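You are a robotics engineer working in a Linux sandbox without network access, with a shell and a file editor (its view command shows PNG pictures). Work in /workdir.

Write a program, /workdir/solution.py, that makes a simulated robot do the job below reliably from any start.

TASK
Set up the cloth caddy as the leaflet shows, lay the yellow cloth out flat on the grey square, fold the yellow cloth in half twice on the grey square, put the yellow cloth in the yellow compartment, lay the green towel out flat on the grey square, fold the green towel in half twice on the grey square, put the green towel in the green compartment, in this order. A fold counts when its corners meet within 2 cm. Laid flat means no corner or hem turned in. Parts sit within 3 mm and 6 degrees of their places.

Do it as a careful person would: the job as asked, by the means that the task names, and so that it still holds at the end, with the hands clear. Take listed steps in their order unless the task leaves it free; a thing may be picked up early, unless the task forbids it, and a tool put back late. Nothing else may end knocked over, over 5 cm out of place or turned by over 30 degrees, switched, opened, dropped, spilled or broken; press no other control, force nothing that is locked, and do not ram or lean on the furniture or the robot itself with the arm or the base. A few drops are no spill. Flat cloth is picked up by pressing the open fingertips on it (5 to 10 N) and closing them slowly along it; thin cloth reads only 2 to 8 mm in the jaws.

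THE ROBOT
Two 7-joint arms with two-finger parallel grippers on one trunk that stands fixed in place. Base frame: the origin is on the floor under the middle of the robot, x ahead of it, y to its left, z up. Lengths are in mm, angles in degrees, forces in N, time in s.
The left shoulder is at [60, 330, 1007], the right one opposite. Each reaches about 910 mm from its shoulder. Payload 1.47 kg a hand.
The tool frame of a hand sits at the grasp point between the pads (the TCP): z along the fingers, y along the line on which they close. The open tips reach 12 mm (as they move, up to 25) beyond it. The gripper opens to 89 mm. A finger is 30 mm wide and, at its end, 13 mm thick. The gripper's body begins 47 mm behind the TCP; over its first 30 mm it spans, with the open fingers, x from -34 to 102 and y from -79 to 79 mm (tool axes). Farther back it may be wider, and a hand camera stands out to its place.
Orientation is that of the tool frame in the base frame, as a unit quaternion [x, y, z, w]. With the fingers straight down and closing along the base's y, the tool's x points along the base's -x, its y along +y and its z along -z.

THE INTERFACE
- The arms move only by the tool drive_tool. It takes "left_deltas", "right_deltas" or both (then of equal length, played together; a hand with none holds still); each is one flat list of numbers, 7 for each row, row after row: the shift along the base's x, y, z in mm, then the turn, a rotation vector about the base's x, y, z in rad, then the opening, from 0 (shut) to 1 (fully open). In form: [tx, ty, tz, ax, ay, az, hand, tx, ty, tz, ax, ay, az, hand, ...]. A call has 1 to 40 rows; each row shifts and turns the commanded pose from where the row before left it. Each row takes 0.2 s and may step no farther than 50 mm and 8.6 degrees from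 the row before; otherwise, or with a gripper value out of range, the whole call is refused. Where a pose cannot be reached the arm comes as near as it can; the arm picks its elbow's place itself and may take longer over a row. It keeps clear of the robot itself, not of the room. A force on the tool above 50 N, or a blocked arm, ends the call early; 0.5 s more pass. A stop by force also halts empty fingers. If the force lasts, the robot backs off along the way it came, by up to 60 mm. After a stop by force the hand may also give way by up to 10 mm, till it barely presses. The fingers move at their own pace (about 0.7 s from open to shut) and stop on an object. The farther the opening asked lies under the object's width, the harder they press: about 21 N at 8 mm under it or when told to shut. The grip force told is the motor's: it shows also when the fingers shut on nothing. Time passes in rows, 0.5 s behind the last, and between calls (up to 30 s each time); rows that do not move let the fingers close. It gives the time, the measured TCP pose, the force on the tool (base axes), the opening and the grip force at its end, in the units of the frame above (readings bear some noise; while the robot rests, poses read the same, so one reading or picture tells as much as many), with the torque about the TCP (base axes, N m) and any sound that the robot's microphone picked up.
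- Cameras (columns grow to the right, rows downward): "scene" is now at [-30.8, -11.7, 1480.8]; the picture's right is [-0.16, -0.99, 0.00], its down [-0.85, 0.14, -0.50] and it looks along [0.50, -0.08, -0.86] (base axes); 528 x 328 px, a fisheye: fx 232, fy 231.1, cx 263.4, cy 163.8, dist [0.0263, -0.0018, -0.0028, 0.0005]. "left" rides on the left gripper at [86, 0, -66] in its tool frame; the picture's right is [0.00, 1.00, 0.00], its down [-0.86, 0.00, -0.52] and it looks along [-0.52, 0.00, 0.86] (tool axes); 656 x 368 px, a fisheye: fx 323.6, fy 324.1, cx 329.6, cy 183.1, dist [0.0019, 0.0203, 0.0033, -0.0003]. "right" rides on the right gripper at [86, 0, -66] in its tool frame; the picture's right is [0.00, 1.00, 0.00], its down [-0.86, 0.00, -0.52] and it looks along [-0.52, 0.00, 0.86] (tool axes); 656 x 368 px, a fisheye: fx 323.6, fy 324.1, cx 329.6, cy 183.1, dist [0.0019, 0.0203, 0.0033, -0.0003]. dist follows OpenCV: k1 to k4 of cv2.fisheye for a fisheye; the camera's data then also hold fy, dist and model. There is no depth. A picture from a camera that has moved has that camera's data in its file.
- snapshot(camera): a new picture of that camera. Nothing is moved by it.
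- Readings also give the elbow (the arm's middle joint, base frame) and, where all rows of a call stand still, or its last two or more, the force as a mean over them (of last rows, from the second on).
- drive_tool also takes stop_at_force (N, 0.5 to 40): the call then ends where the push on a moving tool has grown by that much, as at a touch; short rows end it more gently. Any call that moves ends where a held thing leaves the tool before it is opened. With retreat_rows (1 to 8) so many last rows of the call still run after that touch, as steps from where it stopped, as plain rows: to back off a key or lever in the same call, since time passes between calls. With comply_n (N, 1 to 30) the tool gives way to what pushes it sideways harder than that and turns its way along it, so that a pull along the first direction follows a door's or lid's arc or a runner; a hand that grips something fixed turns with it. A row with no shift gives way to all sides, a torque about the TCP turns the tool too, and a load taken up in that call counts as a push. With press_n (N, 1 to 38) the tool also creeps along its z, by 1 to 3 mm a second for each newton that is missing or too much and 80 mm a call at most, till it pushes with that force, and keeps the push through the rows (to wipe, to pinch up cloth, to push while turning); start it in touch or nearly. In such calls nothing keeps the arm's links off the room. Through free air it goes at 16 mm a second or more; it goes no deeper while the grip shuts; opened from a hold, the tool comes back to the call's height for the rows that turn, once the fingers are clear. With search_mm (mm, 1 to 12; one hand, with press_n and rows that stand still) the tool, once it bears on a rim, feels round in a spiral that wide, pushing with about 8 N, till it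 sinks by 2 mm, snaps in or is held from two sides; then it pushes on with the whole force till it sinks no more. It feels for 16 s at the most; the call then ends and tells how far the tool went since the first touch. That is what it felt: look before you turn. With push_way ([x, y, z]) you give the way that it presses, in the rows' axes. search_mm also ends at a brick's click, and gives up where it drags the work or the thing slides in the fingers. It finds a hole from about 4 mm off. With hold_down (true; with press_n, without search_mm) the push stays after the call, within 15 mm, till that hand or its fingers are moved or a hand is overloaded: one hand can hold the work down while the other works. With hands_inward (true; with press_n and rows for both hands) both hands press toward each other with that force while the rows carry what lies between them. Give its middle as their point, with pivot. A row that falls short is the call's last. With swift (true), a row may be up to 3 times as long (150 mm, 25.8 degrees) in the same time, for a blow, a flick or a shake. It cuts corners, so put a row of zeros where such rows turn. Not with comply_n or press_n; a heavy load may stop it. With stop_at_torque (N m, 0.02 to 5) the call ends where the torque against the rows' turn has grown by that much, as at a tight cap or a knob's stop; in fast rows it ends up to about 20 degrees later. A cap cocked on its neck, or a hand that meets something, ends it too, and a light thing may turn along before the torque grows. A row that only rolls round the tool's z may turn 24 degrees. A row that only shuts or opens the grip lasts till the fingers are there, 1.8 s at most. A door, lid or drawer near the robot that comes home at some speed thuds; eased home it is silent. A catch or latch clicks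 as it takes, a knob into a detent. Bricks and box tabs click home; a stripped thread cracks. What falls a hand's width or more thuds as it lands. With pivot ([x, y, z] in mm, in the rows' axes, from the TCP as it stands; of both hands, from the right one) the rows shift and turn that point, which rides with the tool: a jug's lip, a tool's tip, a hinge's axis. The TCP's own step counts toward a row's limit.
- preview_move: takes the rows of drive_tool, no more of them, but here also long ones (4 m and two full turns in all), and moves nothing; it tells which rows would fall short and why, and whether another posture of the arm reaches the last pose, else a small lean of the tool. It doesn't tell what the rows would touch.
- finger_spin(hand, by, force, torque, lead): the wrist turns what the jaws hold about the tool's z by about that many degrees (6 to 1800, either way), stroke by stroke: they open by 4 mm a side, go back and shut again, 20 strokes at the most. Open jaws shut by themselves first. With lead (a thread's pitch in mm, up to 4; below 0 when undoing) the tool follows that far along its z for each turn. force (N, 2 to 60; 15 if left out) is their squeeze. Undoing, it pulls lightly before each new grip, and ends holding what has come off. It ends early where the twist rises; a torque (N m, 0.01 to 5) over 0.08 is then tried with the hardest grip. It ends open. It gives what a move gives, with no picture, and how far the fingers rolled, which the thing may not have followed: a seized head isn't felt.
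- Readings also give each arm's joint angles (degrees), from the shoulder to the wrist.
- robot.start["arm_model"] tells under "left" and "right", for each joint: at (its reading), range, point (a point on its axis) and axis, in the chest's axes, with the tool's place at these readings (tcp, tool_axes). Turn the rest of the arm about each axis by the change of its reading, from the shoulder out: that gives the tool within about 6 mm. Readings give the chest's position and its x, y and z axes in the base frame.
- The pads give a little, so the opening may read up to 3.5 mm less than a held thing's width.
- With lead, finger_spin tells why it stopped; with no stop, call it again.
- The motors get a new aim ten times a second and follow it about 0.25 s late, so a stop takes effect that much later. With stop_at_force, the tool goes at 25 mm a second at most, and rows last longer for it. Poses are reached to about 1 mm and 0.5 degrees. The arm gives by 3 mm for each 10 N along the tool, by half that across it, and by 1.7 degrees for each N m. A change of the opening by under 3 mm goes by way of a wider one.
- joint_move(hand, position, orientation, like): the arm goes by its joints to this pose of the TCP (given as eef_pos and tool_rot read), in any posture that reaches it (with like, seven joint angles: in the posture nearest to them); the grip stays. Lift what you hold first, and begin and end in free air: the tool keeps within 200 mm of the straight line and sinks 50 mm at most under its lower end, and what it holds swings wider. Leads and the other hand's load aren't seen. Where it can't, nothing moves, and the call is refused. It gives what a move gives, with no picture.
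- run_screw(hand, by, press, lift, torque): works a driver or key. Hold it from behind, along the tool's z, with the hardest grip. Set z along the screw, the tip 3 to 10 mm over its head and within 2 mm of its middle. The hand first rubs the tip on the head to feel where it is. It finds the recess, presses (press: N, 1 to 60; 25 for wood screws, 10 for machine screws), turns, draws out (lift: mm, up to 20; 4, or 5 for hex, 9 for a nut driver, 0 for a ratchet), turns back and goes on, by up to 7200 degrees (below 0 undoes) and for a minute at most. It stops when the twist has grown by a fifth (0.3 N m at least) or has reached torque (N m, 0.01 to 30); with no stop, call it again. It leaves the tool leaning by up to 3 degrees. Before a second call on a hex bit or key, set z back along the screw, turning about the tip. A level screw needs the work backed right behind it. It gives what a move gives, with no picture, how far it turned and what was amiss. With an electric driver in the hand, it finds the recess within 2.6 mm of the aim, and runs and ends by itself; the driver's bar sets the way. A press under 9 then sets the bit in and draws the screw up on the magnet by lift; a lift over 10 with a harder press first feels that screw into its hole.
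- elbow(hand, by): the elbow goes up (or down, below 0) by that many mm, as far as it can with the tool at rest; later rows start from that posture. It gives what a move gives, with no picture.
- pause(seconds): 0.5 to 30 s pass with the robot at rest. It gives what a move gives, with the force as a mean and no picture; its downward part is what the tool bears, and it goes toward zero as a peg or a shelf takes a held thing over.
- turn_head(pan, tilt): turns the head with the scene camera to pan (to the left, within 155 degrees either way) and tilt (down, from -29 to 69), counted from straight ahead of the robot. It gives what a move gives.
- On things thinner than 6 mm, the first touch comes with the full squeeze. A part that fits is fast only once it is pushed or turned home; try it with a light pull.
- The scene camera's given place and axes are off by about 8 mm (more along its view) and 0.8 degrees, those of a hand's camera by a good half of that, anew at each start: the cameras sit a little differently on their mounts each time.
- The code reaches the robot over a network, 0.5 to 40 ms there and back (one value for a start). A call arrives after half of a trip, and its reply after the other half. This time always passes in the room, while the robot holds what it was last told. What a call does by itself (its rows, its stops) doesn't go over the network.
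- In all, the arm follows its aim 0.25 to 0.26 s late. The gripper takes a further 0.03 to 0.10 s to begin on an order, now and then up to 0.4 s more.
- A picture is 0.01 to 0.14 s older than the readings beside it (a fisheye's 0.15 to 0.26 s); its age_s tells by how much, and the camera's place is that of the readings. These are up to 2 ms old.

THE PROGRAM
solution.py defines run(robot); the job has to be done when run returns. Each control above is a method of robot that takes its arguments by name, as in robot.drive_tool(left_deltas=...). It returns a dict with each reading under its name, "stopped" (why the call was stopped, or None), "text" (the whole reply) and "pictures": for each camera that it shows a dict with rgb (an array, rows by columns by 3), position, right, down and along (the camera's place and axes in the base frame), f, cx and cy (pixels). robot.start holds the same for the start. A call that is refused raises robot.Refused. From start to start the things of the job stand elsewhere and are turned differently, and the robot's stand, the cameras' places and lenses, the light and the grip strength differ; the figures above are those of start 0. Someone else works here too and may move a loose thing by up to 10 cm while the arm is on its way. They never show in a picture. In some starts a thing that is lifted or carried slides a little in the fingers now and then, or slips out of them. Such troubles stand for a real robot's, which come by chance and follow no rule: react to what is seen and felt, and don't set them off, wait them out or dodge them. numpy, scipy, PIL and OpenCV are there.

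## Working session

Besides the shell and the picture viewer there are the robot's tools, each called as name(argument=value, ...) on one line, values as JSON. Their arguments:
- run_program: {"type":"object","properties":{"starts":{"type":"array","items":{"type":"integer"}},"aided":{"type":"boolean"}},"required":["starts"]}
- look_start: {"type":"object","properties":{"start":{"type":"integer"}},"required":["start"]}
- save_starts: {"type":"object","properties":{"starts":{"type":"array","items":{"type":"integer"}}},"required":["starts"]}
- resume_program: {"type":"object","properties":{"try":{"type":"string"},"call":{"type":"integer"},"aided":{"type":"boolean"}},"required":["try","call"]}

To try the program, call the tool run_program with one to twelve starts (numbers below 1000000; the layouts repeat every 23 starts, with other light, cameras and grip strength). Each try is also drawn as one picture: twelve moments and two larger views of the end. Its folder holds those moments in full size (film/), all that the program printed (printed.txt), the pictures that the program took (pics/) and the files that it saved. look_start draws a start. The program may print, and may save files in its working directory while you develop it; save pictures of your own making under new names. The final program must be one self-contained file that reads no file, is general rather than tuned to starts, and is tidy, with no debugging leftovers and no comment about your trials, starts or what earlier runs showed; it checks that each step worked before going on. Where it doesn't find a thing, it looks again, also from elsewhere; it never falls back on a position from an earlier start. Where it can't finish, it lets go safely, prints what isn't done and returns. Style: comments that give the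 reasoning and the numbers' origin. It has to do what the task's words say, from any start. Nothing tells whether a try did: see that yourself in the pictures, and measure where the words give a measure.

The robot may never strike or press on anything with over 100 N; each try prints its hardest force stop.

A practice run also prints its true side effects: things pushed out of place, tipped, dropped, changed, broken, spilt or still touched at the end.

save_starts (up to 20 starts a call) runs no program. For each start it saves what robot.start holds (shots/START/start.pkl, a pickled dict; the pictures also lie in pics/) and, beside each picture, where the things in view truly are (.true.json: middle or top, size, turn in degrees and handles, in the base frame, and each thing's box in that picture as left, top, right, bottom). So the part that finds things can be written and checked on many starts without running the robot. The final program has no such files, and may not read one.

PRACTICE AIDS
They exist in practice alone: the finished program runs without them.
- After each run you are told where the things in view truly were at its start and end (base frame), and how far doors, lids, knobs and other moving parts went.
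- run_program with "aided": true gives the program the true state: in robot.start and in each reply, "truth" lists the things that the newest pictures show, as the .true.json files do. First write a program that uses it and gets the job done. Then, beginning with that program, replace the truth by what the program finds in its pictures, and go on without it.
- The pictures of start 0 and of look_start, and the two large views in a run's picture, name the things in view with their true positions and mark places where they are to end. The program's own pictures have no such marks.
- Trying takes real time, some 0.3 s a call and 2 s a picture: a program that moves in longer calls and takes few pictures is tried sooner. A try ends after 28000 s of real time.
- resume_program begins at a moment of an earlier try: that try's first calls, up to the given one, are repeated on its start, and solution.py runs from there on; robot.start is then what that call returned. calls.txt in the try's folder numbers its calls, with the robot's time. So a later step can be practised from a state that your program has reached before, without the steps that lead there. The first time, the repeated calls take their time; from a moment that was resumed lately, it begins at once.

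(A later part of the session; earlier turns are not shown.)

View /workdir/dev/m.png

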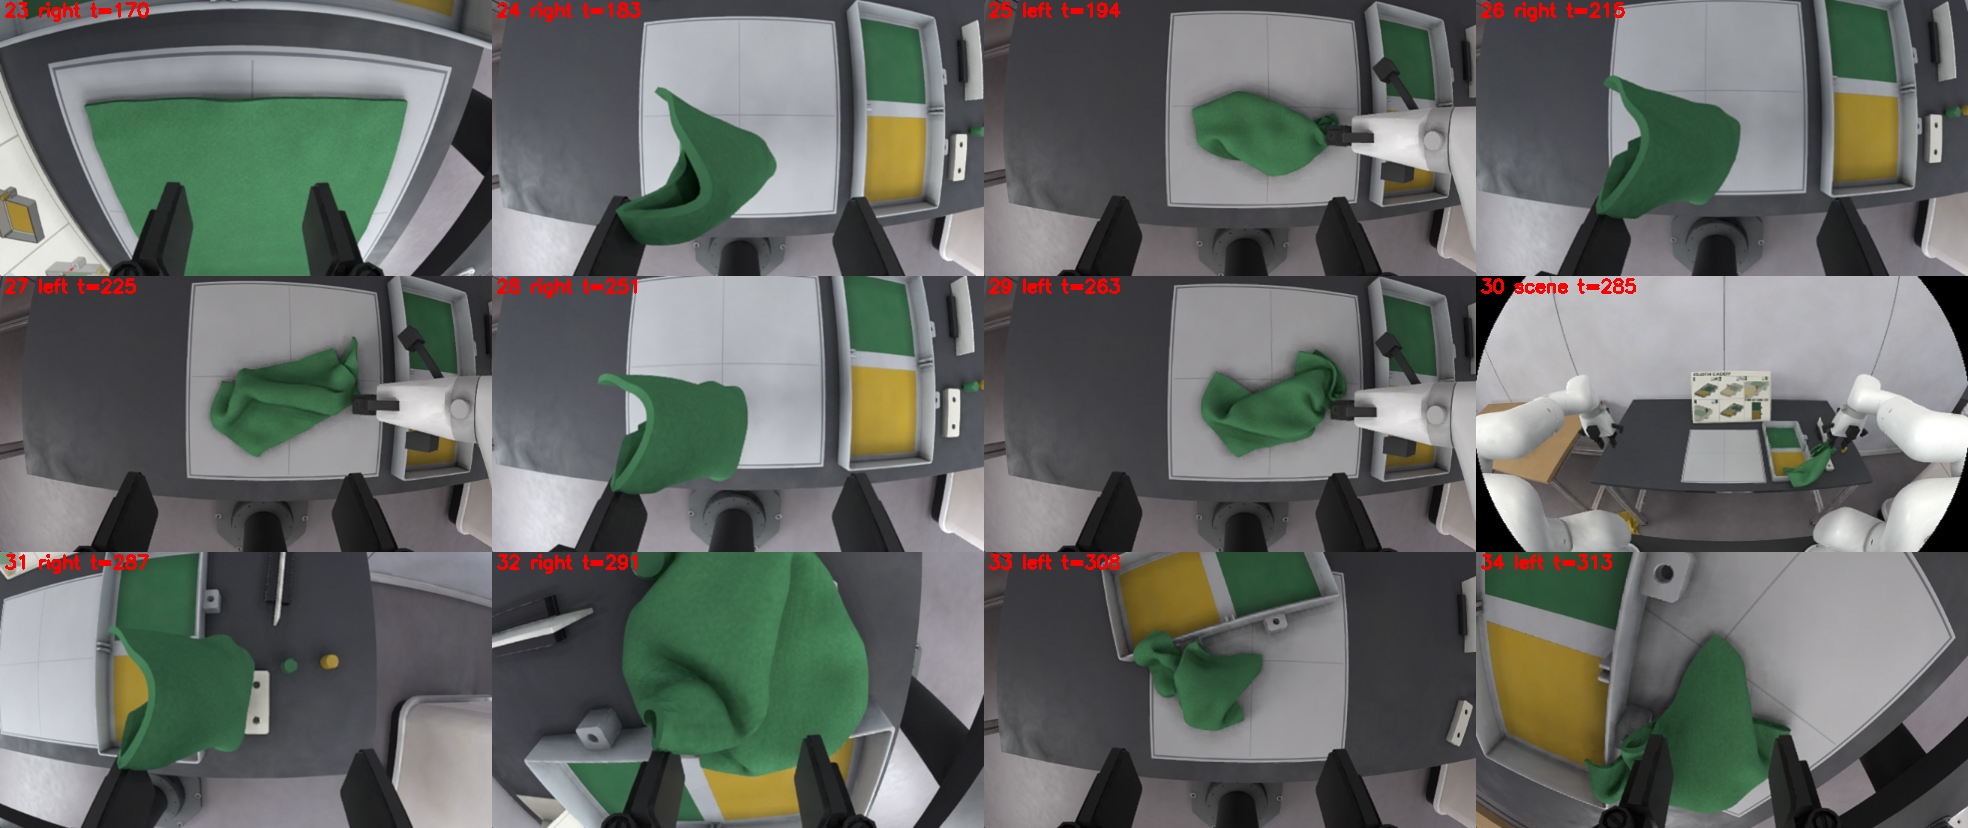

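```bash
cd /workdir/src; wc -l *.py; cat p4_cloth.py
```

```text
    14 m_caddy.py
    18 m_cloth.py
    47 m_drop.py
    42 m_ins.py
   123 m_land.py
   104 m_land2.py
    96 m_peel.py
    77 m_scoop.py
    24 m_servo.py
   110 m_stow.py
   295 p1_motion.py
   200 p2_vision.py
   608 p3_caddy.py
   626 p4_cloth.py
   311 p5_fold.py
    55 x_stow.py
  2750 total


# ---------------------------------------------------------------- the cloths in pictures

CLOTH = 275                                 # the side of either cloth, measured in the pictures
THICK = {'yellow': 2.3, 'green': 4.5}       # what one layer reads when pinched, that is doubled and squeezed
PINCH = {'yellow': 46, 'green': 54}         # the least opening that gathers a safe ridge; the towel is stiffer
# For a scoop of two and of four layers: their height under a fingertip, the opening and the push.
SCOOP = {'yellow': {2: (3.2, 47, 15), 4: (2.9, 47, 15)}, 'green': {2: (7.2, 46, 9), 4: (9.5, 59, 23)}}
HAND_WIDTH = 160                            # across the open fingers' linkage
SEAM = 0.04                                 # a hem or fold on the cloth shows as a step in brightness of 4 % a mm
PATIENCE = 2400                             # s; about four times what the whole job needs if nothing goes wrong
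SLANT = 50                                  # the bearing across the cloth when it is folded once


def outline_of(mask, grid):
    """Points 1 mm apart round the mask, counterclockwise."""
    line = max(cv2.findContours(mask.astype(np.uint8), cv2.RETR_EXTERNAL, cv2.CHAIN_APPROX_NONE)[0], key=cv2.contourArea)
    points = grid.xy(line[:, 0])
    if cross(points, np.roll(points, -1, 0)).sum() < 0:
        points = points[::-1]
    points = ndi.gaussian_filter1d(points, 1.0, axis=0, mode='wrap')
    points = np.vstack([points, points[:1]])
    run = np.r_[0, np.cumsum(norm(np.diff(points, axis=0)))]
    return np.stack([np.interp(np.arange(run[-1]), run, xy) for xy in points.T], 1)


def line_through(points):
    """A point on the best line, its direction from the first point on, and the scatter about it."""
    middle = points.mean(0)
    _, spread, axes = np.linalg.svd(points - middle, full_matrices=False)
    return middle, axes[0] * np.sign(axes[0] @ (points[-1] - points[0])), spread[1] / np.sqrt(len(points))


@dataclass
class Corner:
    tip: np.ndarray
    inward: np.ndarray
    index: int          # along the outline
    doubt: float        # about 2 for a true corner of the cloth, 8 for a mere bulge
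    angle: float = 0


def corners_of(outline, leg=26):
    """Where the outline bends sharply. A true corner is square and pointed and has straight legs."""
    before, after = np.roll(outline, 10, 0) - outline, np.roll(outline, -10, 0) - outline
    bend = 180 - np.degrees(np.arctan2(cross(after, before), (before * after).sum(1))) % 360
    corners = []
    for i in np.flatnonzero((bend > 40) & (bend == ndi.maximum_filter1d(bend, 17, mode='wrap'))):
        (p, d, rough), (q, e, rough_too) = (line_through(outline.take(i + way * np.arange(4, leg), 0, mode='wrap')) for way in (-1, 1))
        angle = (bearing(d) - bearing(e)) % 360
        if 25 < angle < 150:
            tip = p + d * cross(q - p, e) / cross(d, e)
            blunt = norm(outline - tip).min()
            corners.append(Corner(tip, unit(d + e), i, abs(angle - 90) / 15 + blunt / 1.2 + max(rough, rough_too) / 0.4, angle))
    return corners


def brightness_steps(view, grid, z):
    """By what part of itself the brightness changes in a mm."""
    light = np.log(cv2.GaussianBlur(view.plan(view.rgb[..., 1], grid, z).astype(np.float32), (0, 0), 1.2) + 8)
    return np.hypot(ndi.sobel(light, 0), ndi.sobel(light, 1)) / 8


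class Shape:
    """What a picture from above shows of a cloth whose edges lie at height z."""

    def __init__(self, view, grid, mask, z):
        self.outline = outline_of(mask, grid)
        self.centre, self.cover = grid.middle(mask), mask.sum() / CLOTH ** 2
        # The outermost points: far left, far right, near right and near left.
        self.turn = wrap(oblong(self.outline)[3], 90)
        self.quad = np.array([self.outline[np.argmax(self.outline @ heading(self.turn + way))] for way in (45, -45, -135, 135)])
        self.sides = norm(self.quad - np.roll(self.quad, -1, 0))
        self.fill = mask.sum() / cv2.contourArea(self.quad.astype(np.float32))
        steps = brightness_steps(view, grid, z) * ndi.binary_erosion(mask, iterations=5)
        self.seams, self.depths = grid.points[steps > SEAM], ndi.distance_transform_edt(mask)[steps > SEAM]
        self.corners = corners_of(self.outline)
        for corner in self.corners:
            near = norm(grid.points - corner.tip - 22 * corner.inward) < 26
            corner.doubt += abs(corner.angle - 90) / 15 + np.clip((np.sort(steps[near])[-40] - 0.018) * 60, 0, 2.5)
        for p in cv2.approxPolyDP(cv2.convexHull(self.outline.astype(np.float32)), 7, True)[:, 0]:
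            if all(norm(corner.tip - p) > 30 for corner in self.corners):
                self.corners.append(self.bulge(np.argmin(norm(self.outline - p))))
        self.image, self.grid, self.mask = view.plan(view.rgb, grid, z), grid, mask  #D

    def bulge(self, i):
        along = self.outline[(i + 18) % len(self.outline)] - self.outline[i - 18]
        return Corner(self.outline[i], unit(vec(-along[1], along[0])), i, 8)

    def edge(self, p, way):
        """Where the line from p along way leaves the cloth."""
        near = np.abs(cross(self.outline - p, way)) < 1.5
        return p + way * ((self.outline[near] - p) @ way).max()

    def side(self, way):
        """The middle of the edge that faces about the bearing way, and the bearing that it truly faces."""
        ends = [self.outline[np.argmax(self.outline @ heading(way + turn))] for turn in (-45, 45)]
        way += wrap(bearing(ends[1] - ends[0]) - 90 - way)
        return self.edge(np.mean(ends, 0), heading(way)), way

    def blunt(self):
        """The outermost points that are no true corners."""
        return [p for p in self.quad if not any(norm(corner.tip - p) < 10 and 60 < corner.angle < 108 for corner in self.corners)]

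    def flat(self):
        """A corner turned in leaves a blunt one, and a hem turned in takes 4 % or more of the area."""
        return not self.blunt() and self.cover > 0.965 and 0.96 < self.fill < 1.06 and self.sides.min() > 0.93 * CLOTH and len(self.seams) < 400

    def save(self, tag, marks={}):  #D
        im = self.image[..., ::-1].copy(); px = lambda p: tuple(int(x) for x in ((self.grid.centre - p[:2]) / self.grid.mm + self.grid.half)[::-1])  #D
        for p in self.outline[::4]: im[px(p)[::-1]] = (255, 0, 0)  #D
        for c in self.corners: cv2.circle(im, px(c.tip), 3, (0, 0, 255), 1); cv2.putText(im, '%.1f/%d' % (c.doubt, c.angle), (px(c.tip)[0] + 6, px(c.tip)[1] - 6), 0, 0.42, (255, 255, 255), 1)  #D
        for h, p in marks.items(): cv2.putText(im, h[0].upper(), (px(p)[0] - 5, px(p)[1] + 5), 0, 0.6, (255, 0, 255), 2)  #D
        self.tag = tag; cv2.imwrite(f'top{tag}.png', im)  #D


# ---------------------------------------------------------------- handling a cloth

def leaning_to_reach(hand, p, yaw):
    """Beyond 695 from the shoulder, each degree of lean gains some 4 mm."""
    return attitude(yaw, np.clip((radius(hand, p) - 695) / 4, 0, 40), azimuth(hand, p))


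def within_wrist(hand, p, yaw):
    middle = 180 + azimuth(hand, p)
    return np.clip(yaw, middle - 165, middle + 165)


def clearance(places):
    """How far each hand's place is from the other's arm, seen from above."""
    gaps = []
    for hand in BOTH:
        arm, other = places[hand][:2] - SHOULDER[hand], places[OTHER[hand]][:2] - SHOULDER[hand]
        gaps.append(norm(other - arm * np.clip(other @ arm / (arm @ arm), 0, 1)))
    return min(gaps)


def squaring(corners):
    """The side of the square (+1 far, -1 near) for the hem between two corners, and each hand's turn to lay it there.

    The hem stays on the side of the cloth where it is now, so that no hand turns far.
    """
    hem = corners[L].tip - corners[R].tip
    way, turn = 1 if cross(corners[L].inward + corners[R].inward, hem) < 0 else -1, wrap(90 - bearing(hem))
    return way, {hand: turn + np.clip(wrap(bearing(vec(-way, -SIDE[hand])) - bearing(corner.inward) - turn), -50, 50)
                 for hand, corner in corners.items()}


def wishes_for(corners):
    """The ridges are best gathered along the hems that are to hang down."""
    way, twists = squaring(corners)
    return {hand: dict(ridge=-SIDE[hand] * way * 45, twist=twists[hand]) for hand in BOTH}


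class Cloth:
    """One cloth on its way from its heap to its compartment."""

    def __init__(self, arms, colour, square, caddy):
        self.arms, self.colour, self.square, self.caddy = arms, colour, square, caddy
        self.jaw, self.thick = PINCH[colour], THICK[colour]
        self.place = None           # where it should be now
        self.shunned = vec(0, 0)    # points to the side whose corners are the worse ones to take, longer the worse
        self.gripped = {}           # the bearing of each held corner's middle line, counted from the hand's yaw
        self.turn_over = False      # whether the next spread is to lay it on its other face
        self.doubled = False        # whether its corners are likely to lie on one another
        self.tag = ''; self.cap = 1e9  #D

    # -- looking

    def shown(self, view, grid, z):
        """Where its colour shows, leaving out the caddy, whose floor has the same."""
        return (view.plan(view.colourness(self.colour), grid, z) > 0.5) & ~self.caddy.covers(grid.points, 5)

    def patches(self, view, grid, z):
        """The patches of its colour on the table, largest first, without the leaflet that stands behind the square."""
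        found = grid.blobs(self.shown(view, grid, z), 3000, 1.3 * CLOTH ** 2)
        return sorted((blob for blob in found if np.all(np.abs(grid.middle(blob) - self.square) < (270, 700))), key=lambda blob: -blob.sum())

    def view_of(self, p, height):
        # From a little nearer than p, so that the open fingers hide nothing of a flat cloth.
        hand = min(BOTH, key=lambda hand: radius(hand, p))
        short = max(0, radius(hand, p) - 680)
        view = self.arms.look(hand, p - (25, 0) - short * heading(azimuth(hand, p)), height, 180, np.degrees(short / height))
        for hand in BOTH:
            self.arms.untwist(hand)
        return view

    def look(self, layers=1):
        def guesses():
            if self.place is not None:
                yield self.place
            for scene in scene_views(self.arms):
                grid = Grid(self.square, (330, 750), 3)
                yield from (grid.middle(blob) for blob in self.patches(scene, grid, 15)[:3])

        if self.arms.last['time'] > PATIENCE:
            raise Failed(f'the {self.colour} cloth has taken too long')
        z = self.thick * (layers - 0.5)
        for guess in guesses():
            for _ in range(3):
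                view, grid = self.view_of(guess, 410 if layers < 4 else 330), Grid(guess, 270)
                found = self.patches(view, grid, z)
                shape = Shape(view, grid, ndi.binary_fill_holes(found[0]), z) if found else None
                if shape and norm(shape.centre - guess) < 70:
                    self.place = shape.centre
                    shape.save(f'{self.arms.shots:03d}{self.tag}'); log('look', shape.tag, 't', self.arms.last['time'], 'cover', shape.cover, 'centre', shape.centre, 'sides', shape.sides, 'fill', shape.fill, 'seams', len(shape.seams), 'oblong', vec(*oblong(shape.outline)[1:]))  #D
                    return shape
                if self.unhook():
                    guess = self.place
                elif shape:
                    guess = shape.centre
                else:
                    break
        raise Failed(f'the {self.colour} cloth was not found on the table')

    def unmoved(self, shape):
        """Whether the right hand, now close above the cloth, still sees it within 8 of its outline."""
        view, grid = self.arms.view(R), Grid(self.arms.p[R], 130, 2)

        def area(outline):
            pixels = ((grid.centre - outline) / grid.mm + grid.half)[:, ::-1].astype(np.int32)
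            return cv2.fillPoly(np.zeros(grid.points.shape[:2], np.uint8), [cv2.convexHull(pixels)], 1)

        # A crease stands up to 30 high, and from so near it seems to lie farther out.
        raised = view.eye[:2] + (shape.outline - view.eye[:2]) * view.eye[2] / (view.eye[2] - 30)
        white = view.plan(view.whiteness(), grid, 0)
        bare = white > 0.5 * np.percentile(white, 98)
        wrong = (self.shown(view, grid, 0) & ~ndi.binary_dilation(area(np.vstack([shape.outline, raised])), iterations=4)
                 | bare & ndi.binary_erosion(area(shape.outline), iterations=6))
        log('  unmoved', wrong.sum())  #D
        return wrong.sum() * grid.mm ** 2 < 400

    def within_reach(self, hand, corner):
        """A finger beside the pinch takes 40 of room; leaning, the hand gets 775 from its shoulder."""
        p = corner.tip + 32 * corner.inward
        return radius(hand, p) < 775 and not self.caddy.covers(p, 42)

    def on_square(self, shape, tips=0):
        return np.abs(shape.outline - self.square).max() < SQUARE + tips

    # -- pinching and letting go

    def pinch(self, poses, jaw, heap=9, force=7):
        """Presses the open fingers on the cloth at {hand: (p, a)}, closes them slowly and lifts a little."""
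        arms = self.arms

        def at_height(z):
            # A leaning finger, 30 wide, touches with its corner first.
            return {hand: (*tips_at(at(p, z + 15 * np.sin(np.radians(norm(a[1:])))), a), jaw) for hand, (p, a) in poses.items()}

        arms.path([at_height(90), at_height(heap)])
        arms.path([at_height(-10)], stop_at_force=3)
        arms.jaw.update(dict.fromkeys(poses, 0))
        widths = (*[jaw] * 3 * (len(poses) - 1), *np.arange(jaw - 9, 8, -11.5), 0, 0)
        arms.rows(dict.fromkeys(poses, [[0] * 6 + [width / FULL_OPENING] for width in widths]), press_n=force, push_way=[0, 0, -1])
        stopped = arms.last['stopped']
        o = [arms.opening(hand) for hand in poses]; z = [arms.place(hand)[2] for hand in poses]; f = [arms.last[hand + '_ft_force'][2] for hand in poses]  #D
        arms.lift_off(poses, 10, force)
        log('  pinch', *poses, jaw, 'z', np.array(z), np.array([arms.place(hand)[2] for hand in poses]), 'f', f, 'open', o, [arms.opening(hand) for hand in poses])  #D
        return not stopped and all(arms.holds(hand) for hand in poses)

    def corner_pose(self, hand, corner, jaw, ridge=0, twist=0):
        """Where and how to pinch a corner, with both fingers just inside its two hems.

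        ridge is the wanted angle of the gathered ridge to the corner's middle line, and twist the
        turn that the hand is to make afterwards. They give way to the arm's reach and the wrist's stop.
        """
        inward, choices = bearing(corner.inward), []
< truncated lines 288-392 >
...   p = grid.points.reshape(-1, 2)[depth.argmax()]
            if depth.any() and self.pinch({other: (p, leaning_to_reach(other, p, 180))}, self.jaw, 30):
                arms.grip([hand], 60)
                arms.move(hand, arms.p[hand] + (0, 130 * SIDE[hand], 260), stop_at_force=20)
        self.let_go(BOTH)
        return True

    def put_down(self):
        """Frees both hands after a step that went wrong, without letting the cloth fall."""
        arms = self.arms
        holding = [hand for hand in BOTH if arms.holds(hand)]
        if holding and arms.p[holding[0]][2] > 100:
            spare = OTHER[holding[0]]
            arms.path([{spare: (None, None, 54)}, {spare: PARK[spare]}])
            self.trail(holding[0])
        self.let_go(BOTH)

    # -- laying it flat

    def doubt(self, shape, corner):
        side = np.clip((corner.tip - shape.centre) @ unit(self.shunned) / 100, -0.8, 0.8)
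        return min(corner.doubt + norm(self.shunned) * side, 8.5)

    def best_pair(self, shape):
        """Two corners, one for each hand, that seem to be the ends of one hem or else of a diagonal; or None."""
        choices = []
        for left, right in permutations(shape.corners, 2):
            corners, apart, way = {L: left, R: right}, norm(left.tip - right.tip), unit(left.tip - right.tip)
            far = max(radius(hand, c.tip + 32 * c.inward) for hand, c in corners.items())
            if not (apart > 105 and way[1] > -0.25 and self.within_reach(L, left) and self.within_reach(R, right)):
                continue
            i, j = sorted((left.index, right.index))
            arcs = shape.outline[i:j], np.vstack([shape.outline[j:], shape.outline[:i]])
            crooked = min(np.abs(cross(arc - left.tip, way)).max() for arc in arcs)
            between = abs(wrap(bearing(left.inward) - bearing(right.inward)))
            doubts = sorted(self.doubt(shape, corner) for corner in (left, right))
            hem = min(crooked / 9, 3) + abs(between - 90) / 22 + min(shape.cover, 1) * abs(apart - CLOTH) / 18
            cost = (doubts[0] + 0.7 * doubts[1] + (hem if apart < 1.17 * CLOTH else 10.5)
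                    + max(0, far - 715) / 25 + 0.7 * (1 - way[1]))
            choices.append((cost, corners))
        cost, corners = min(choices, key=lambda choice: choice[0], default=(np.inf, None))
        return corners if cost < 17 else None

    def take_pair(self, corners):
        """Pinches both corners or, if the right one is in the left hand's way or slips off, another in its stead."""
        arms, wishes = self.arms, wishes_for(corners)
        poses = {hand: self.corner_pose(hand, corners[hand], self.jaw, **wishes[hand]) for hand in BOTH}
        right = poses[R][0]
        crowded = clearance({L: poses[L][0], R: right}) < HAND_WIDTH
        arms.path([{L: self.hover(*poses[L], self.jaw), R: PARK[R] if crowded else self.hover(*poses[R], self.jaw)}])
        if not self.take_corner(L, corners[L], **wishes[L]):
            return False
        if not crowded and self.take_corner(R, corners[R], **wishes[R]):
            return True
        # The left hand swings its corner round the other one, till there is room for the right.
        arm = arms.p[L][:2] - right
        for part in np.linspace(0, 1, 11):
            to = right + max(0.92 * norm(arm), HAND_WIDTH + 45) * heading(bearing(arm) + part * wrap(90 - bearing(arm)))
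            if clearance({L: to, R: right}) > HAND_WIDTH + 40:
                break
        a = leaning_to_reach(L, to, arms.a[L][0] + part * wishes[L]['twist']) + attitude(0, 15, -90)
        arms.path([{R: (at(arms.p[R], max(arms.p[R][2], 200)), None, self.jaw)}])
        arms.move(L, at(to, 60), a, step=25)
        return self.take_partner(7) or self.trail_and_take_partner()

    def take_partner(self, worst):
        """While the left hand holds a corner, the right one looks for the other end of a hem and takes it."""
        arms, left, z = self.arms, self.held(L), self.thick / 2
        spot = self.square + (-25, min(arms.p[L][1] - self.square[1] - 180, 100))
        arms.move(R, *camera_over(spot, 410), FULL_OPENING, wait=3)
        view, grid = arms.view(R), Grid(spot, 300)
        found = self.patches(view, grid, z)
        if not found:
            return False
        shape = Shape(view, grid, ndi.binary_fill_holes(found[0]), z)

        def cost(corner):
            p = corner.tip + 32 * corner.inward
            if not self.within_reach(R, corner) or clearance({L: arms.p[L], R: p}) < HAND_WIDTH + 3:
                return np.inf
            # The pinch has gathered up some 20 of the hem.
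            return (min(corner.doubt, 8) + min(abs(norm(corner.tip - left.tip) - (CLOTH - 20)) / 22, 4.2)
                    + max(0, radius(R, p) - 715) / 25)

        right = min(shape.corners, key=cost)
        shape.save(f'{arms.shots:03d}_p', {L: arms.p[L], R: right.tip + 32 * right.inward}); log('  partner', shape.tag, cost(right), norm(right.tip - left.tip))  #D
        return cost(right) < worst and self.take_corner(R, right, **wishes_for({L: left, R: right})[R])

    def trail_and_take_partner(self):
        self.arms.path([{R: (at(self.arms.p[R], max(self.arms.p[R][2], 150)),)}, {R: PARK[R]}])
        log('  trail')  #D
        return self.trail(L) and self.take_partner(20)

    def take_one(self, hand, shape, cost):
        """Pinches the point of the outline that costs least and is within reach."""
        corners = shape.corners + [shape.bulge(i) for i in range(0, len(shape.outline), 25)]
        corners = [corner for corner in corners if self.within_reach(hand, corner)]
        if not corners:
            raise Failed(f'the {self.colour} cloth is out of reach')
        # Corners near the table's front edge, which is 40 short of the square's, come last.
        corner = min(corners, key=lambda c: cost(c) + 20 * (c.tip[0] < self.square[0] - 185)
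                     + max(0, radius(hand, c.tip + 32 * c.inward) - 755) / 3)
        shape.save(shape.tag, {hand: corner.tip + 32 * corner.inward})  #D
        self.shunned = vec(0, 0)
        self.arms.path([{OTHER[hand]: PARK[OTHER[hand]]}])
        return self.take_corner(hand, corner)

    def pulled_taut(self, waypoint, force=1.5):
        """Parts the hands till the cloth between them is taut, and returns how far they are apart."""
        for hand in BOTH:
            self.arms.sync(hand)
        self.arms.path([waypoint], stop_at_force=force)
        return norm(self.arms.place(L) - self.arms.place(R))

    def spread(self, heaped, again=False):
        """Hangs the cloth up by the two held corners and lays it on the square. False if it is still in the hands."""
        arms, shunned, self.shunned = self.arms, self.shunned, vec(0, 0)
        way, twists = squaring({hand: self.held(hand) for hand in BOTH})
        yaws = {hand: within_wrist(hand, self.square + (100 * way, 110 * SIDE[hand]), arms.a[hand][0] + twists[hand]) for hand in BOTH}
        width = norm(arms.p[L] - arms.p[R])
        if heaped:
            # Pulled open low over the table first, so that it doesn't hang twisted.
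            along, middle = unit((arms.p[L] - arms.p[R])[:2]), (arms.p[L] + arms.p[R])[:2] / 2
            room = 160 - abs(along[0]) * CLOTH / 2
            middle = vec(np.clip(middle[0], self.square[0] - 20 - room, self.square[0] - 20 + room),
                         max(middle[1], self.square[1] - 160 + along[1] * CLOTH / 2))

            def low(width):
                places = {hand: middle + SIDE[hand] * along * width / 2 for hand in BOTH}
                return {hand: (at(p, 75), leaning_to_reach(hand, p, arms.a[hand][0]) + attitude(0, 8, -90 * SIDE[hand]))
                        for hand, p in places.items()}

            arms.path([low(width)])
            width = self.pulled_taut(low(CLOTH), 2)
            log('  low', width)  #D

        def both(x, z, width, lean, apart, y=0):
            # Leaning apart at the top keeps the wrists clear of each other.
            return {hand: (at(self.square + (x, y + SIDE[hand] * width / 2), z),
                           attitude(yaws[hand], lean, 0) + attitude(0, apart, -90 * SIDE[hand])) for hand in BOTH}

        arms.path([{hand: (arms.p[hand] + 100 * UP,) for hand in BOTH}, both(-25, 340, min(width - 8, CLOTH - 50), 10, 15)])
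        width = self.pulled_taut(both(-25, 340, 1.3 * CLOTH, 10, 15)) - 5
        log('  way', way, 'stretched', width, arms.opening(L), arms.opening(R))  #D
        if not (arms.holds(L) and arms.holds(R)) or width > 1.3 * CLOTH - 10:
            return False
        if self.turn_over:
            way, self.turn_over = -way, False
            log('  turned over')  #D
        # The right hand stays within 125 of the square's middle, clear of the caddy.
        end, apart, y = way * (CLOTH / 2 - 14) - 8, np.clip((175 - width) / 3, 0, 15), max(0, width / 2 - 125)

        def before_end(by, z, down=0):
            x = end - way * by
            return both(x, z, width, (1 - down) * max(15, (x + 105) / 9) + down * way * 12, (1 - down) * 12 + down * apart, y)

        # One swift swing out and back: the lower hem flies outward and lands, and the rest is drawn off it.
        arms.path([before_end(130, CLOTH + 58)], wait=3)
        swing = ((170, CLOTH + 58), (250, CLOTH + 53), (290, CLOTH + 28), (240, CLOTH - 42), (160, CLOTH - 132, 0.4),
                 (95, 68, 0.8), (60, 48, 1), (30, 42, 1), (0, 38, 1))
        arms.path([before_end(*point) for point in swing], step=140, turn=20, swift=True, wait=1)
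        # Corners that were just let go are the likeliest to be creased: better take the other two next.
        self.place, self.shunned = self.square, vec(way * (1 + max(way * shunned[0], 0)), 0)
        if apart > 4 or max(arms.p[hand][2] for hand in BOTH) > 52:
            return False
        if way < 0:
            arms.path([both(end - 4, 35, width, 0, 0, y)], step=10)
        if width > 0.95 * CLOTH and not again:
            # These were opposite corners. It lies as a triangle, whose tip is the left corner's neighbour.
            log('  triangle')  #D
            self.doubled = True
            self.unpinch({R: vec(0, 0)}, self.jaw + 2)
            arms.move(L, arms.p[L] + (0, 8, 5), arms.a[L] + attitude(0, 20, -90))
            return self.take_partner(20) and self.spread(False, again=True)
        self.unpinch({hand: vec(0, 0.3 * SIDE[hand] * self.jaw) for hand in BOTH}, self.jaw + 2)
        return True

    def drag_in(self, shape):
        """Drags the cloth onto the square by one corner, which also draws it out."""
        arms = self.arms
        hand = L if shape.centre[1] > self.square[1] - 130 else R
        if self.take_one(hand, shape, lambda corner: self.doubt(shape, corner) - norm(corner.tip - shape.centre) / 200):
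            to = self.square + (-15, 10) + 125 * unit(self.square - (35, 0) - shape.centre)
            yaw = arms.a[hand][0] + np.clip(wrap(bearing(shape.centre - to) - bearing(self.held(hand).inward)), -60, 60)
            a = leaning_to_reach(hand, to, within_wrist(hand, to, yaw))
            arms.path([{hand: (arms.p[hand] + 15 * UP,)}, {hand: (at(to, 45), a)}], step=35)
            self.place = to + 110 * unit(shape.centre - to)
        self.let_go([hand])

    def iron(self, shape, corner):
        """A corner that was pinched double keeps its crease and stands up. It is swept outward and pressed flat."""
        arms, out = self.arms, unit(corner - shape.centre)
        tip = shape.edge(oblong(shape.outline)[0], out)
        hand = min(BOTH, key=lambda hand: radius(hand, tip))
        a = leaning_to_reach(hand, tip, easy_yaw(hand, tip, bearing(out), 90))

        def closeup(tag):  #D
            way = bearing(out); b = attitude(within_wrist(hand, tip, easy_yaw(hand, tip, way + 90, 180)))  #D
            arms.path([{OTHER[hand]: PARK[OTHER[hand]], hand: (*tips_at(at(tip, 90), b), FULL_OPENING)}, {hand: tips_at(at(tip, 16), b)}], wait=3)  #D
            cv2.imwrite(f'peek{arms.shots:03d}{tag}.png', arms.view(hand).rgb[..., ::-1]); arms.rise([hand], 100)  #D
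        closeup('knot')  #D
        arms.path([{hand: self.hover(tip, a, 0), OTHER[hand]: PARK[OTHER[hand]]}])
        # The fingertips pass 3 above the cloth, so that they meet nothing but the flap.
        height = arms.feel(hand, at(tip - 28 * out, 3), a, 3) + 3
        arms.settle(hand, *tips_at(at(tip - 28 * out, height), a))
        arms.move(hand, *tips_at(at(tip + 2 * out, height), a), step=4)
        arms.press(hand, 20, 15)
        arms.lift_off([hand], 100, 20)
        closeup('unknot')  #D

    def astray(self, shape):
        return np.any(np.abs(shape.centre - self.square) > (115, 130))

    def lay_flat(self, shape=None):
        covers = []
        for count in range(25):
            shape = shape or self.look()
            if shape.flat() and self.on_square(shape):
                self.turn_over = False
                log('FLAT', self.colour, self.arms.last['time'])  #D
                return shape
            if self.arms.last['time'] > self.cap: break  #D
            covers.append(shape.cover)
            if self.astray(shape):
                self.tag = '_d'  #D
                self.drag_in(shape)
            elif len(covers) > 1 and min(covers[-2:]) > 0.94 and len(shape.blunt()) == 1 and len(shape.seams) < 400:
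                # A corner that is still turned in after a good spread will not fall open by itself.
                self.tag = '_k'  #D
                self.iron(shape, shape.blunt()[0])
                # If that doesn't help, the flap lies underneath.
                covers, self.turn_over = [0], True
            else:
                # A pack (a quarter of the area) has all its corners in one place, and must hang by one first.
                stuck = shape.cover < 0.29 or len(covers) > 2 and max(covers[-3:]) < 0.66 and covers[-1] < covers[-3] + 0.08
                self.doubled = (self.doubled or stuck) and shape.cover < 0.75
                if len(covers) > 3 and min(covers[-4:]) > 0.8:
                    # A hem that stays tucked under through so many spreads falls open on the upper face.
                    covers, self.turn_over = covers[-1:], True
                pair = None if stuck else self.best_pair(shape)
                self.tag = '_s'  #D
                if pair:
                    shape.save(shape.tag, {h: c.tip + 32 * c.inward for h, c in pair.items()})  #D
                    taken = self.take_pair(pair)
                else:
                    covers = []
                    taken = (self.take_one(L, shape, lambda corner: self.doubt(shape, corner) - norm(corner.tip - shape.centre) / 40)
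                             and self.trail_and_take_partner())
                if not (taken and self.spread(shape.cover < 0.7)):
                    self.tag = '_x'  #D
                    self.put_down()
            shape = None
        raise Failed(f'the {self.colour} cloth could not be laid flat')
```

```bash
cd /workdir/src; cat p5_fold.py
```

```text
    # -- folding

    def neat(self, shape, layers):
        """Whether it is folded to so many layers with its corners together, and lies as it was laid.

        Corners that are 20 apart either show as a seam or make the outline 10 too large, as one
        half grows by what the other loses.
        """
        _, length, width, turn = oblong(shape.outline)
        excess = vec(length - CLOTH * 2 / layers, width - CLOTH / 2) - 2 * self.thick
        # The top layer's hem may show, but at the loose corners only within the 2 cm allowed.
        loose = shape.quad[(shape.quad - shape.centre) @ heading(SLANT + 45 * (layers == 4)) > 40]
        at_corner = norm(shape.seams[:, None] - loose).min(1, initial=np.inf) < 50
        seams = (shape.depths > np.where(at_corner, 19, 42)).sum()
        log('  neat', layers, excess, shape.cover * CLOTH ** 2 / (length * width), seams)  #D
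        return (np.all((excess > -16) & (excess < 10)) and shape.cover * CLOTH ** 2 > 0.9 * length * width
                and seams < 30 and abs(wrap(turn - SLANT - 90, 360 / layers)) < 25)

    def fold_once(self, shape):
        """Both hands lift the cloth by the ends of the crease and lay it down as it hangs, hem on hem.

        It is laid at a slant, so that the right hand reaches both ends of the strip.
        """
        arms, quad, half = self.arms, shape.quad, CLOTH / 2
        along = unit(quad[0] + quad[3] - quad[1] - quad[2])
        places = {hand: shape.edge(quad.mean(0), SIDE[hand] * along) - 18 * SIDE[hand] * along for hand in BOTH}
        a = attitude(bearing(along))
        arms.path([{hand: self.hover(places[hand], a, self.jaw) for hand in BOTH}], wait=1)
        if not (self.unmoved(shape) and self.pinch({hand: (places[hand], a) for hand in BOTH}, self.jaw)):
            return False

        def both(middle, z, width, turn=0, lean=0):
            return {hand: (at(middle + SIDE[hand] * heading(90 + turn) * width / 2, z), attitude(90 + turn, lean, turn))
                    for hand in BOTH}

        middle, width = (places[L] + places[R]) / 2, norm(places[L] - places[R])
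        if not arms.path([both(middle, half + 48, width - 3)], step=30):
            return False
        width = self.pulled_taut(both(middle, half + 48, width + 20)) - 4
        # A little nearer than the square's middle, for reach, and to the left, to keep the hand off the caddy.
        self.place = self.square + (-17, 14)
        # Should it have to be opened again, then not by the crease.
        self.shunned, self.doubled = -4 * heading(SLANT), True

        def before_end(by, z):
            return both(self.place + (by + 12 - CLOTH / 4) * heading(SLANT), z, width, SLANT, 35)

        if not (arms.path([before_end(half + 72, half + 42)], step=35, wait=3) and arms.holds(L) and arms.holds(R)):
            return False
        log('  hang', arms.opening(L), arms.opening(R))  #D
        # Swiftly, so that both hems trail and land together, and neither turns under.
        swing = ((half + 52, half + 22), (half - 15, half - 28), (70, 65), (35, 45), (12, 39), (0, 38))
        if not arms.path([before_end(*point) for point in swing], step=140, turn=20, swift=True, wait=1):
            return False
        # Drawn back half open, the upper fingers stroke the gathered ridge down flat.
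        arms.grip(BOTH, 27)
        return arms.path([before_end(-38, 42), before_end(-52, 110)], step=20)

    def scoop(self, shape, edge, way, step, jaw, push, least):
        """The right hand takes all layers by the edge that faces the bearing way; they read more than least.

        The inner finger holds them down while the outer one, on the table, pushes the edge up against it.
        """
        arms, inward = self.arms, at(-heading(way), 0)
        yaw, hinge = easy_yaw(R, edge, way + 90, 180), np.cross(inward, UP)

        def pose(width, up):
            # Tilted by the step so that both fingers bear; their middles are 13 farther apart than their pads.
            inner = at(edge, step + up) + (jaw - 4) * inward
            level = tips_at(inner - width / 2 * inward, attitude(yaw))
            return {R: (*swung(level, inner, hinge, np.degrees(step / (max(width, 26) + 13))), width)}

        def sunk():
            return arms.p[R][2] - pose(jaw, 0)[R][0][2]

        arms.path([{**pose(jaw, 80), L: PARK[L]}], wait=1)
        if not self.unmoved(shape):
            return False
        arms.path([pose(jaw, step + 12)])
        arms.path([pose(jaw, -12)], stop_at_force=3)
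        for _ in range(4):
            # The torque tells how the push is shared: -1 if all is on the outer finger, +1 on the inner one.
            arms.press(R, push, 3)
            force = np.array(arms.last['right_ft_force'])
            torque = 1000 * np.array(arms.last['right_wrist_torque']) + np.cross(TIP * UP, force)
            share = torque @ hinge / max(force[2], 3) / (jaw / 2 + 6)
            log('   bears', step, 'off', share)  #D
            if abs(share) < 0.5:
                break
            lower = sunk()
            step += 1.3 * np.clip(share, -1, 1)
            arms.path([pose(jaw, lower + 1)], press_n=push, push_way=[0, 0, -1])
        closing = [pose(width, sunk()) for width in np.linspace(jaw, 4 * self.thick, 7 + 2 * (push > 20))[1:]]
        arms.path(closing + [{R: (None, None, 0)}], wait=1, press_n=push, push_way=[0, 0, -1])
        o = arms.opening(R); self.shot('scoop')  #D
        arms.lift_off([R], 6, push)
        log('  scoop', jaw, 'open', o, arms.opening(R))  #D
        # Less means that the lower layers were missed, and much more that the edge has rolled into a wad.
        if least < arms.opening(R) < 5 * self.thick:
            return True
        arms.path([pose(width, 5) for width in (26, 36, jaw)] + [pose(jaw, 60)])
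        return False

    def shot(self, tag, hand=R):  #D
        cv2.imwrite(f'peek{self.arms.shots:03d}{tag}.png', self.arms.view(hand).rgb[..., ::-1])  #D

    def fold_again(self, shape, step, jaw, push):
        """Carries the strip's far end over to its near end, on an arc about the crease."""
        arms, lean = self.arms, 45
        (start, back), (goal, way) = shape.side(SLANT - 90), shape.side(SLANT + 90)
        if not self.scoop(shape, start, back, step, jaw, push, 1.12 * self.thick):
            return False
        # Aimed two thicknesses beyond, which the outer layer loses on its way round the inner one.
        first = start - (jaw - 4) * heading(back)
        last = goal - (jaw - 4 - 2 * self.thick) * heading(way) + 2 * heading(SLANT)
        yaw, (cos, sin) = easy_yaw(R, start, back + 90, 180), heading(lean)
        low = 4 + 2 * self.thick + 14 * sin

        def pose(angle):
            part, up = (1 - heading(angle)[0]) / 2, 0.38 * norm(last - first) * heading(angle)[1]
            a = attitude(yaw + part * wrap(way - back - 180), lean * min(1, angle / 135), way + 180)
            return {R: tips_at(at(first + part * (last - first), low + up), a)}

        self.place = goal - CLOTH / 4 * heading(way)
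        if not (arms.path([pose(angle) for angle in range(15, 181, 15)], step=20, wait=2) and arms.holds(R)):
            return False
        log('  over', arms.opening(R)); self.shot('over')  #D
        # Only the upper finger opens, and strokes the end down flat as the hand draws back.
        out, p, held = at(heading(way), 0), arms.p[R], arms.opening(R)
        widths = np.linspace(held, 12 + 3.5 * self.thick + held / 3, 4)[1:]
        arms.path([{R: (p + (width - held) / 2 * (sin * UP - cos * out), None, width)} for width in widths], wait=3)
        self.shot('open')  #D
        p = arms.p[R]
        arms.path([{R: (p + 50 * out + 8 * UP,)}, {R: (p + 70 * out + 30 * UP,)}, {R: (p + 90 * out + 80 * UP, None, 70)}], step=12)
        return True

    def smooth(self, shape):
        """A top layer that has stayed short of the pack's loose end is drawn out. A light touch leaves the others."""
        arms, (edge, way) = self.arms, shape.side(SLANT + 90)
        short = (edge - shape.seams) @ heading(way)
        hem = (shape.depths > 18) & (short < 45)
        if hem.sum() < 20:
            return False
        short = np.median(short[hem])
        p = shape.edge(shape.seams[hem].mean(0), heading(way)) - (short + 22) * heading(way)
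        a = attitude(easy_yaw(R, p, way + 90, 180))
        log('  smooth', hem.sum(), short, p)  #D
        arms.path([{R: self.hover(p, a, 0), L: PARK[L]}, {R: tips_at(at(p, 4 * self.thick + 12), a)}])
        arms.move(R, *tips_at(at(p, 0), a), step=3, stop_at_force=2)
        arms.press(R, 3, 3)
        arms.move(R, arms.p[R] + (short - 4) * at(heading(way), 0), step=4, press_n=3, push_way=[0, 0, -1])
        arms.lift_off([R], 60, 3)
        return True

    # -- carrying the folded pack

    def take_pack(self, shape, step, jaw, push):
        """Lifts the pack by its first crease, till it hangs. Returns the length that hangs, or None.

        Hung this way round, the second crease keeps the layers from sliding on one another.
        """
        arms, (edge, way) = self.arms, shape.side(SLANT - 180)
        if not self.scoop(shape, edge, way, step, jaw, push, 2.85 * self.thick):
            return None
        length, a = CLOTH / 2 - 12 - jaw / 2, attitude(way + 270, 12, way + 180)
        peel = ((20, 55), (60, length + 30), (60, length + 80))
        lifted = arms.path([{R: tips_at(at(edge - (jaw - 4 + by) * heading(way), z), a)} for by, z in peel], step=20)
        return length if lifted and arms.holds(R) else None

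    def draw_in(self, length):
        """Draws the hanging pack over the wall into its compartment: never pushed, it can't buckle."""
        arms, centre, way = self.arms, self.caddy.compartment(self.colour), self.caddy.turn + 90

        def pose(by, z):
            return {R: tips_at(at(centre + by * heading(way), z), attitude(way + 90, 12, way))}

        over = [pose(150, length + 25), pose(INNER - 0.35 * length, WALL + 0.6 * length)]
        down = [pose(INNER - 0.8 * length, WALL + 0.1 * length), pose(CLOTH / 4 - length, FLOOR + 3 * self.thick + 8)]
        if not (arms.path([pose(150, length + 80)], step=30, wait=2) and arms.holds(R)):
            return False
        self.shot('hang'); self.shot('hangscene', 'scene')  #D
        if not (arms.path(over, step=20) and arms.path(down, step=5, stop_at_force=6)):
            return False
        log('  laid', arms.opening(R)); self.shot('laid')  #D
        # Squeezed layers swell to more than twice their reading, and must not stay wedged between the fingers.
        arms.path([{R: (None, None, width)} for width in (26, 38, 46)], wait=2)
        arms.rise([R], 90, step=15)
        return True

    def stowed(self):
        """Seen from above, all of the cloth has to be within the rim, with no fold across its middle."""
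        centre = self.caddy.compartment(self.colour)
        view, grid = self.arms.look(R, centre, 280), Grid(centre, 140)
        cv2.imwrite(f'peek{self.arms.shots:03d}stowed.png', view.rgb[..., ::-1])  #D
        off = np.abs((grid.points - centre) @ np.c_[heading(self.caddy.turn), heading(self.caddy.turn + 90)]).max(-1)
        blobs = grid.blobs(view.plan(view.colourness(self.colour), grid, WALL) > 0.5, 5000)
        reach = max((off[blob].max() for blob in blobs if off[blob].min() < 20), default=np.inf)
        seams = (brightness_steps(view, grid, FLOOR + 3 * self.thick)[off < 32] > SEAM).sum()
        log('  stowed', reach, seams)  #D
        return reach < INNER - 3 and seams < 30

    def stow(self, shape, *scoop):
        self.caddy = find_caddy(self.arms, self.caddy)
        length = self.take_pack(shape, *scoop)
        if length is None:
            return False
        if self.draw_in(length) and self.stowed():
            return True
        if self.arms.last["time"] > self.cap - 150: raise Failed("capped in stow")  #D
        self.fetch_back()
        return False

    def fetch_back(self):
        """Takes what did not land well out of the compartment again, and lays it on the square."""
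        arms = self.arms
        arms.rise([R], 60)
        if not arms.holds(R):
            self.caddy = find_caddy(arms, self.caddy)
            p = self.caddy.compartment(self.colour)
            self.pinch({R: (p, attitude(180 + self.caddy.turn))}, self.jaw, WALL)
        if arms.holds(R):
            arms.move(R, at(arms.p[R], 330), attitude(180, 20, azimuth(R, arms.p[R])), step=25)
            self.gripped = {}
            self.trail(R)
        self.let_go([R])

    def peek(self, shape, tag):  #D
        arms = self.arms; w = 285; a = attitude(w, 18, w); c = shape.outline[np.argmax(shape.outline @ heading(95))]  #D
        arms.path([{L: (at(c - 85 * heading(w), 180) - rotation(a).apply(CAMERA), a, FULL_OPENING), R: PARK[R]}, {L: (at(c - 85 * heading(w), 100) - rotation(a).apply(CAMERA), a)}], wait=3)  #D
        self.shot(tag, L); arms.rise([L], 100)  #D

    # -- the whole way

    def put_away(self):
        """Each look decides the next step: on if the last one worked, again if it left the cloth as it was, else anew."""
        layers, shape, misses = 1, None, 0
        for _ in range(24):
            if self.arms.last["time"] > self.cap + 30: break  #D
            if layers == 1:
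                worked = self.fold_once(self.lay_flat(shape))
            else:
                # A scoop that missed has pushed the lowest layer back, so the next one reaches farther in.
                step, jaw, push = SCOOP[self.colour][layers]
                worked = (self.fold_again if layers == 2 else self.stow)(shape, step, jaw + (0, 6, -3, 10)[misses], push)
            log('STEP', self.colour, layers, worked, self.arms.last['time'])  #D
            if worked and layers == 4:
                return
            if worked:
                layers, misses = 2 * layers, 0
            else:
                self.put_down()
                misses += 1
            self.tag = {1: '', 2: 'fold1', 4: 'fold2'}[layers]  #D
            shape = self.look(layers)
            for _ in range(2):
                if layers == 4 and worked and not self.neat(shape, 4) and self.smooth(shape):
                    self.tag = 'smooth'  #D
                    shape = self.look(4)
            if layers == 4 and worked: self.peek(shape, 'corner')  #D
            # A corner's very tip may lie over the edge; a pack, once folded there, may be taken from anywhere.
            placed = self.on_square(shape, 10) or layers == 4 and not worked
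            if layers == 1 or not (self.neat(shape, layers) and placed and misses < layers):
                if layers == 4:
                    # A pack falls open when it is lifted by the top one of its four loose corners.
                    self.shunned = -4 * heading(SLANT + 45)
                layers, misses = 1, 0
        raise Failed(f'the {self.colour} cloth could not be folded and put away')


# ---------------------------------------------------------------- the job

def let_go_safely(arms, square):
    """Lowers whatever a hand still holds onto the square, till it touches, and opens the hand."""
    for hand in BOTH:
        if square is not None and arms.holds(hand):
            p = square + (-60, 70 * SIDE[hand])
            arms.path([{OTHER[hand]: (None, None, FULL_OPENING)}, {OTHER[hand]: PARK[OTHER[hand]]}])
            arms.path([{hand: (at(arms.p[hand], max(arms.p[hand][2], 150)),)}, {hand: (at(p, 150),)}], step=25)
            arms.move(hand, at(p, 32), stop_at_force=3)
            arms.grip([hand], 60)
    arms.rise(BOTH, 80)


def run(robot):
    arms, square = Arms(robot), None
    to_do = ['the divider', 'the yellow peg', 'the green peg', 'the yellow cloth', 'the green towel']
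    try:
        square = survey(arms)
        # The leaflet's order: the divider, then each peg into the socket at the compartment of its colour.
        caddy = set_divider(arms, find_caddy(arms), square)
        to_do.pop(0)
        log('DIVIDER done', arms.last['time'])  #D
        for colour in END:
            caddy = set_peg(arms, colour, caddy, square)
            to_do.pop(0)
            log('PEG done', colour, arms.last['time'])  #D
        for colour in END:
            cloth = Cloth(arms, colour, square, caddy)
            cloth.cap = 1150; log('VARIANT')  #D
            cloth.put_away()
            caddy = cloth.caddy
            to_do.pop(0)
    except (Failed, robot.Refused) as trouble:
        print(f'Stopped: {trouble}. Not done: {", ".join(to_do)}.')
        log('FAILED', trouble)  #D
        let_go_safely(arms, square)
    arms.path([{hand: (*PARK[hand], FULL_OPENING) for hand in BOTH}])
    log('END', arms.last['time']); arms.view('scene'); log([(n, t.get('centre'), t.get('tilt'), t.get('yaw')) for n, t in arms.truth.items() if 'peg' in n or n in ('divider', 'cloth caddy')])  #D
    if not to_do:
        print('The caddy is set up, and both cloths lie folded in their compartments.')
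```

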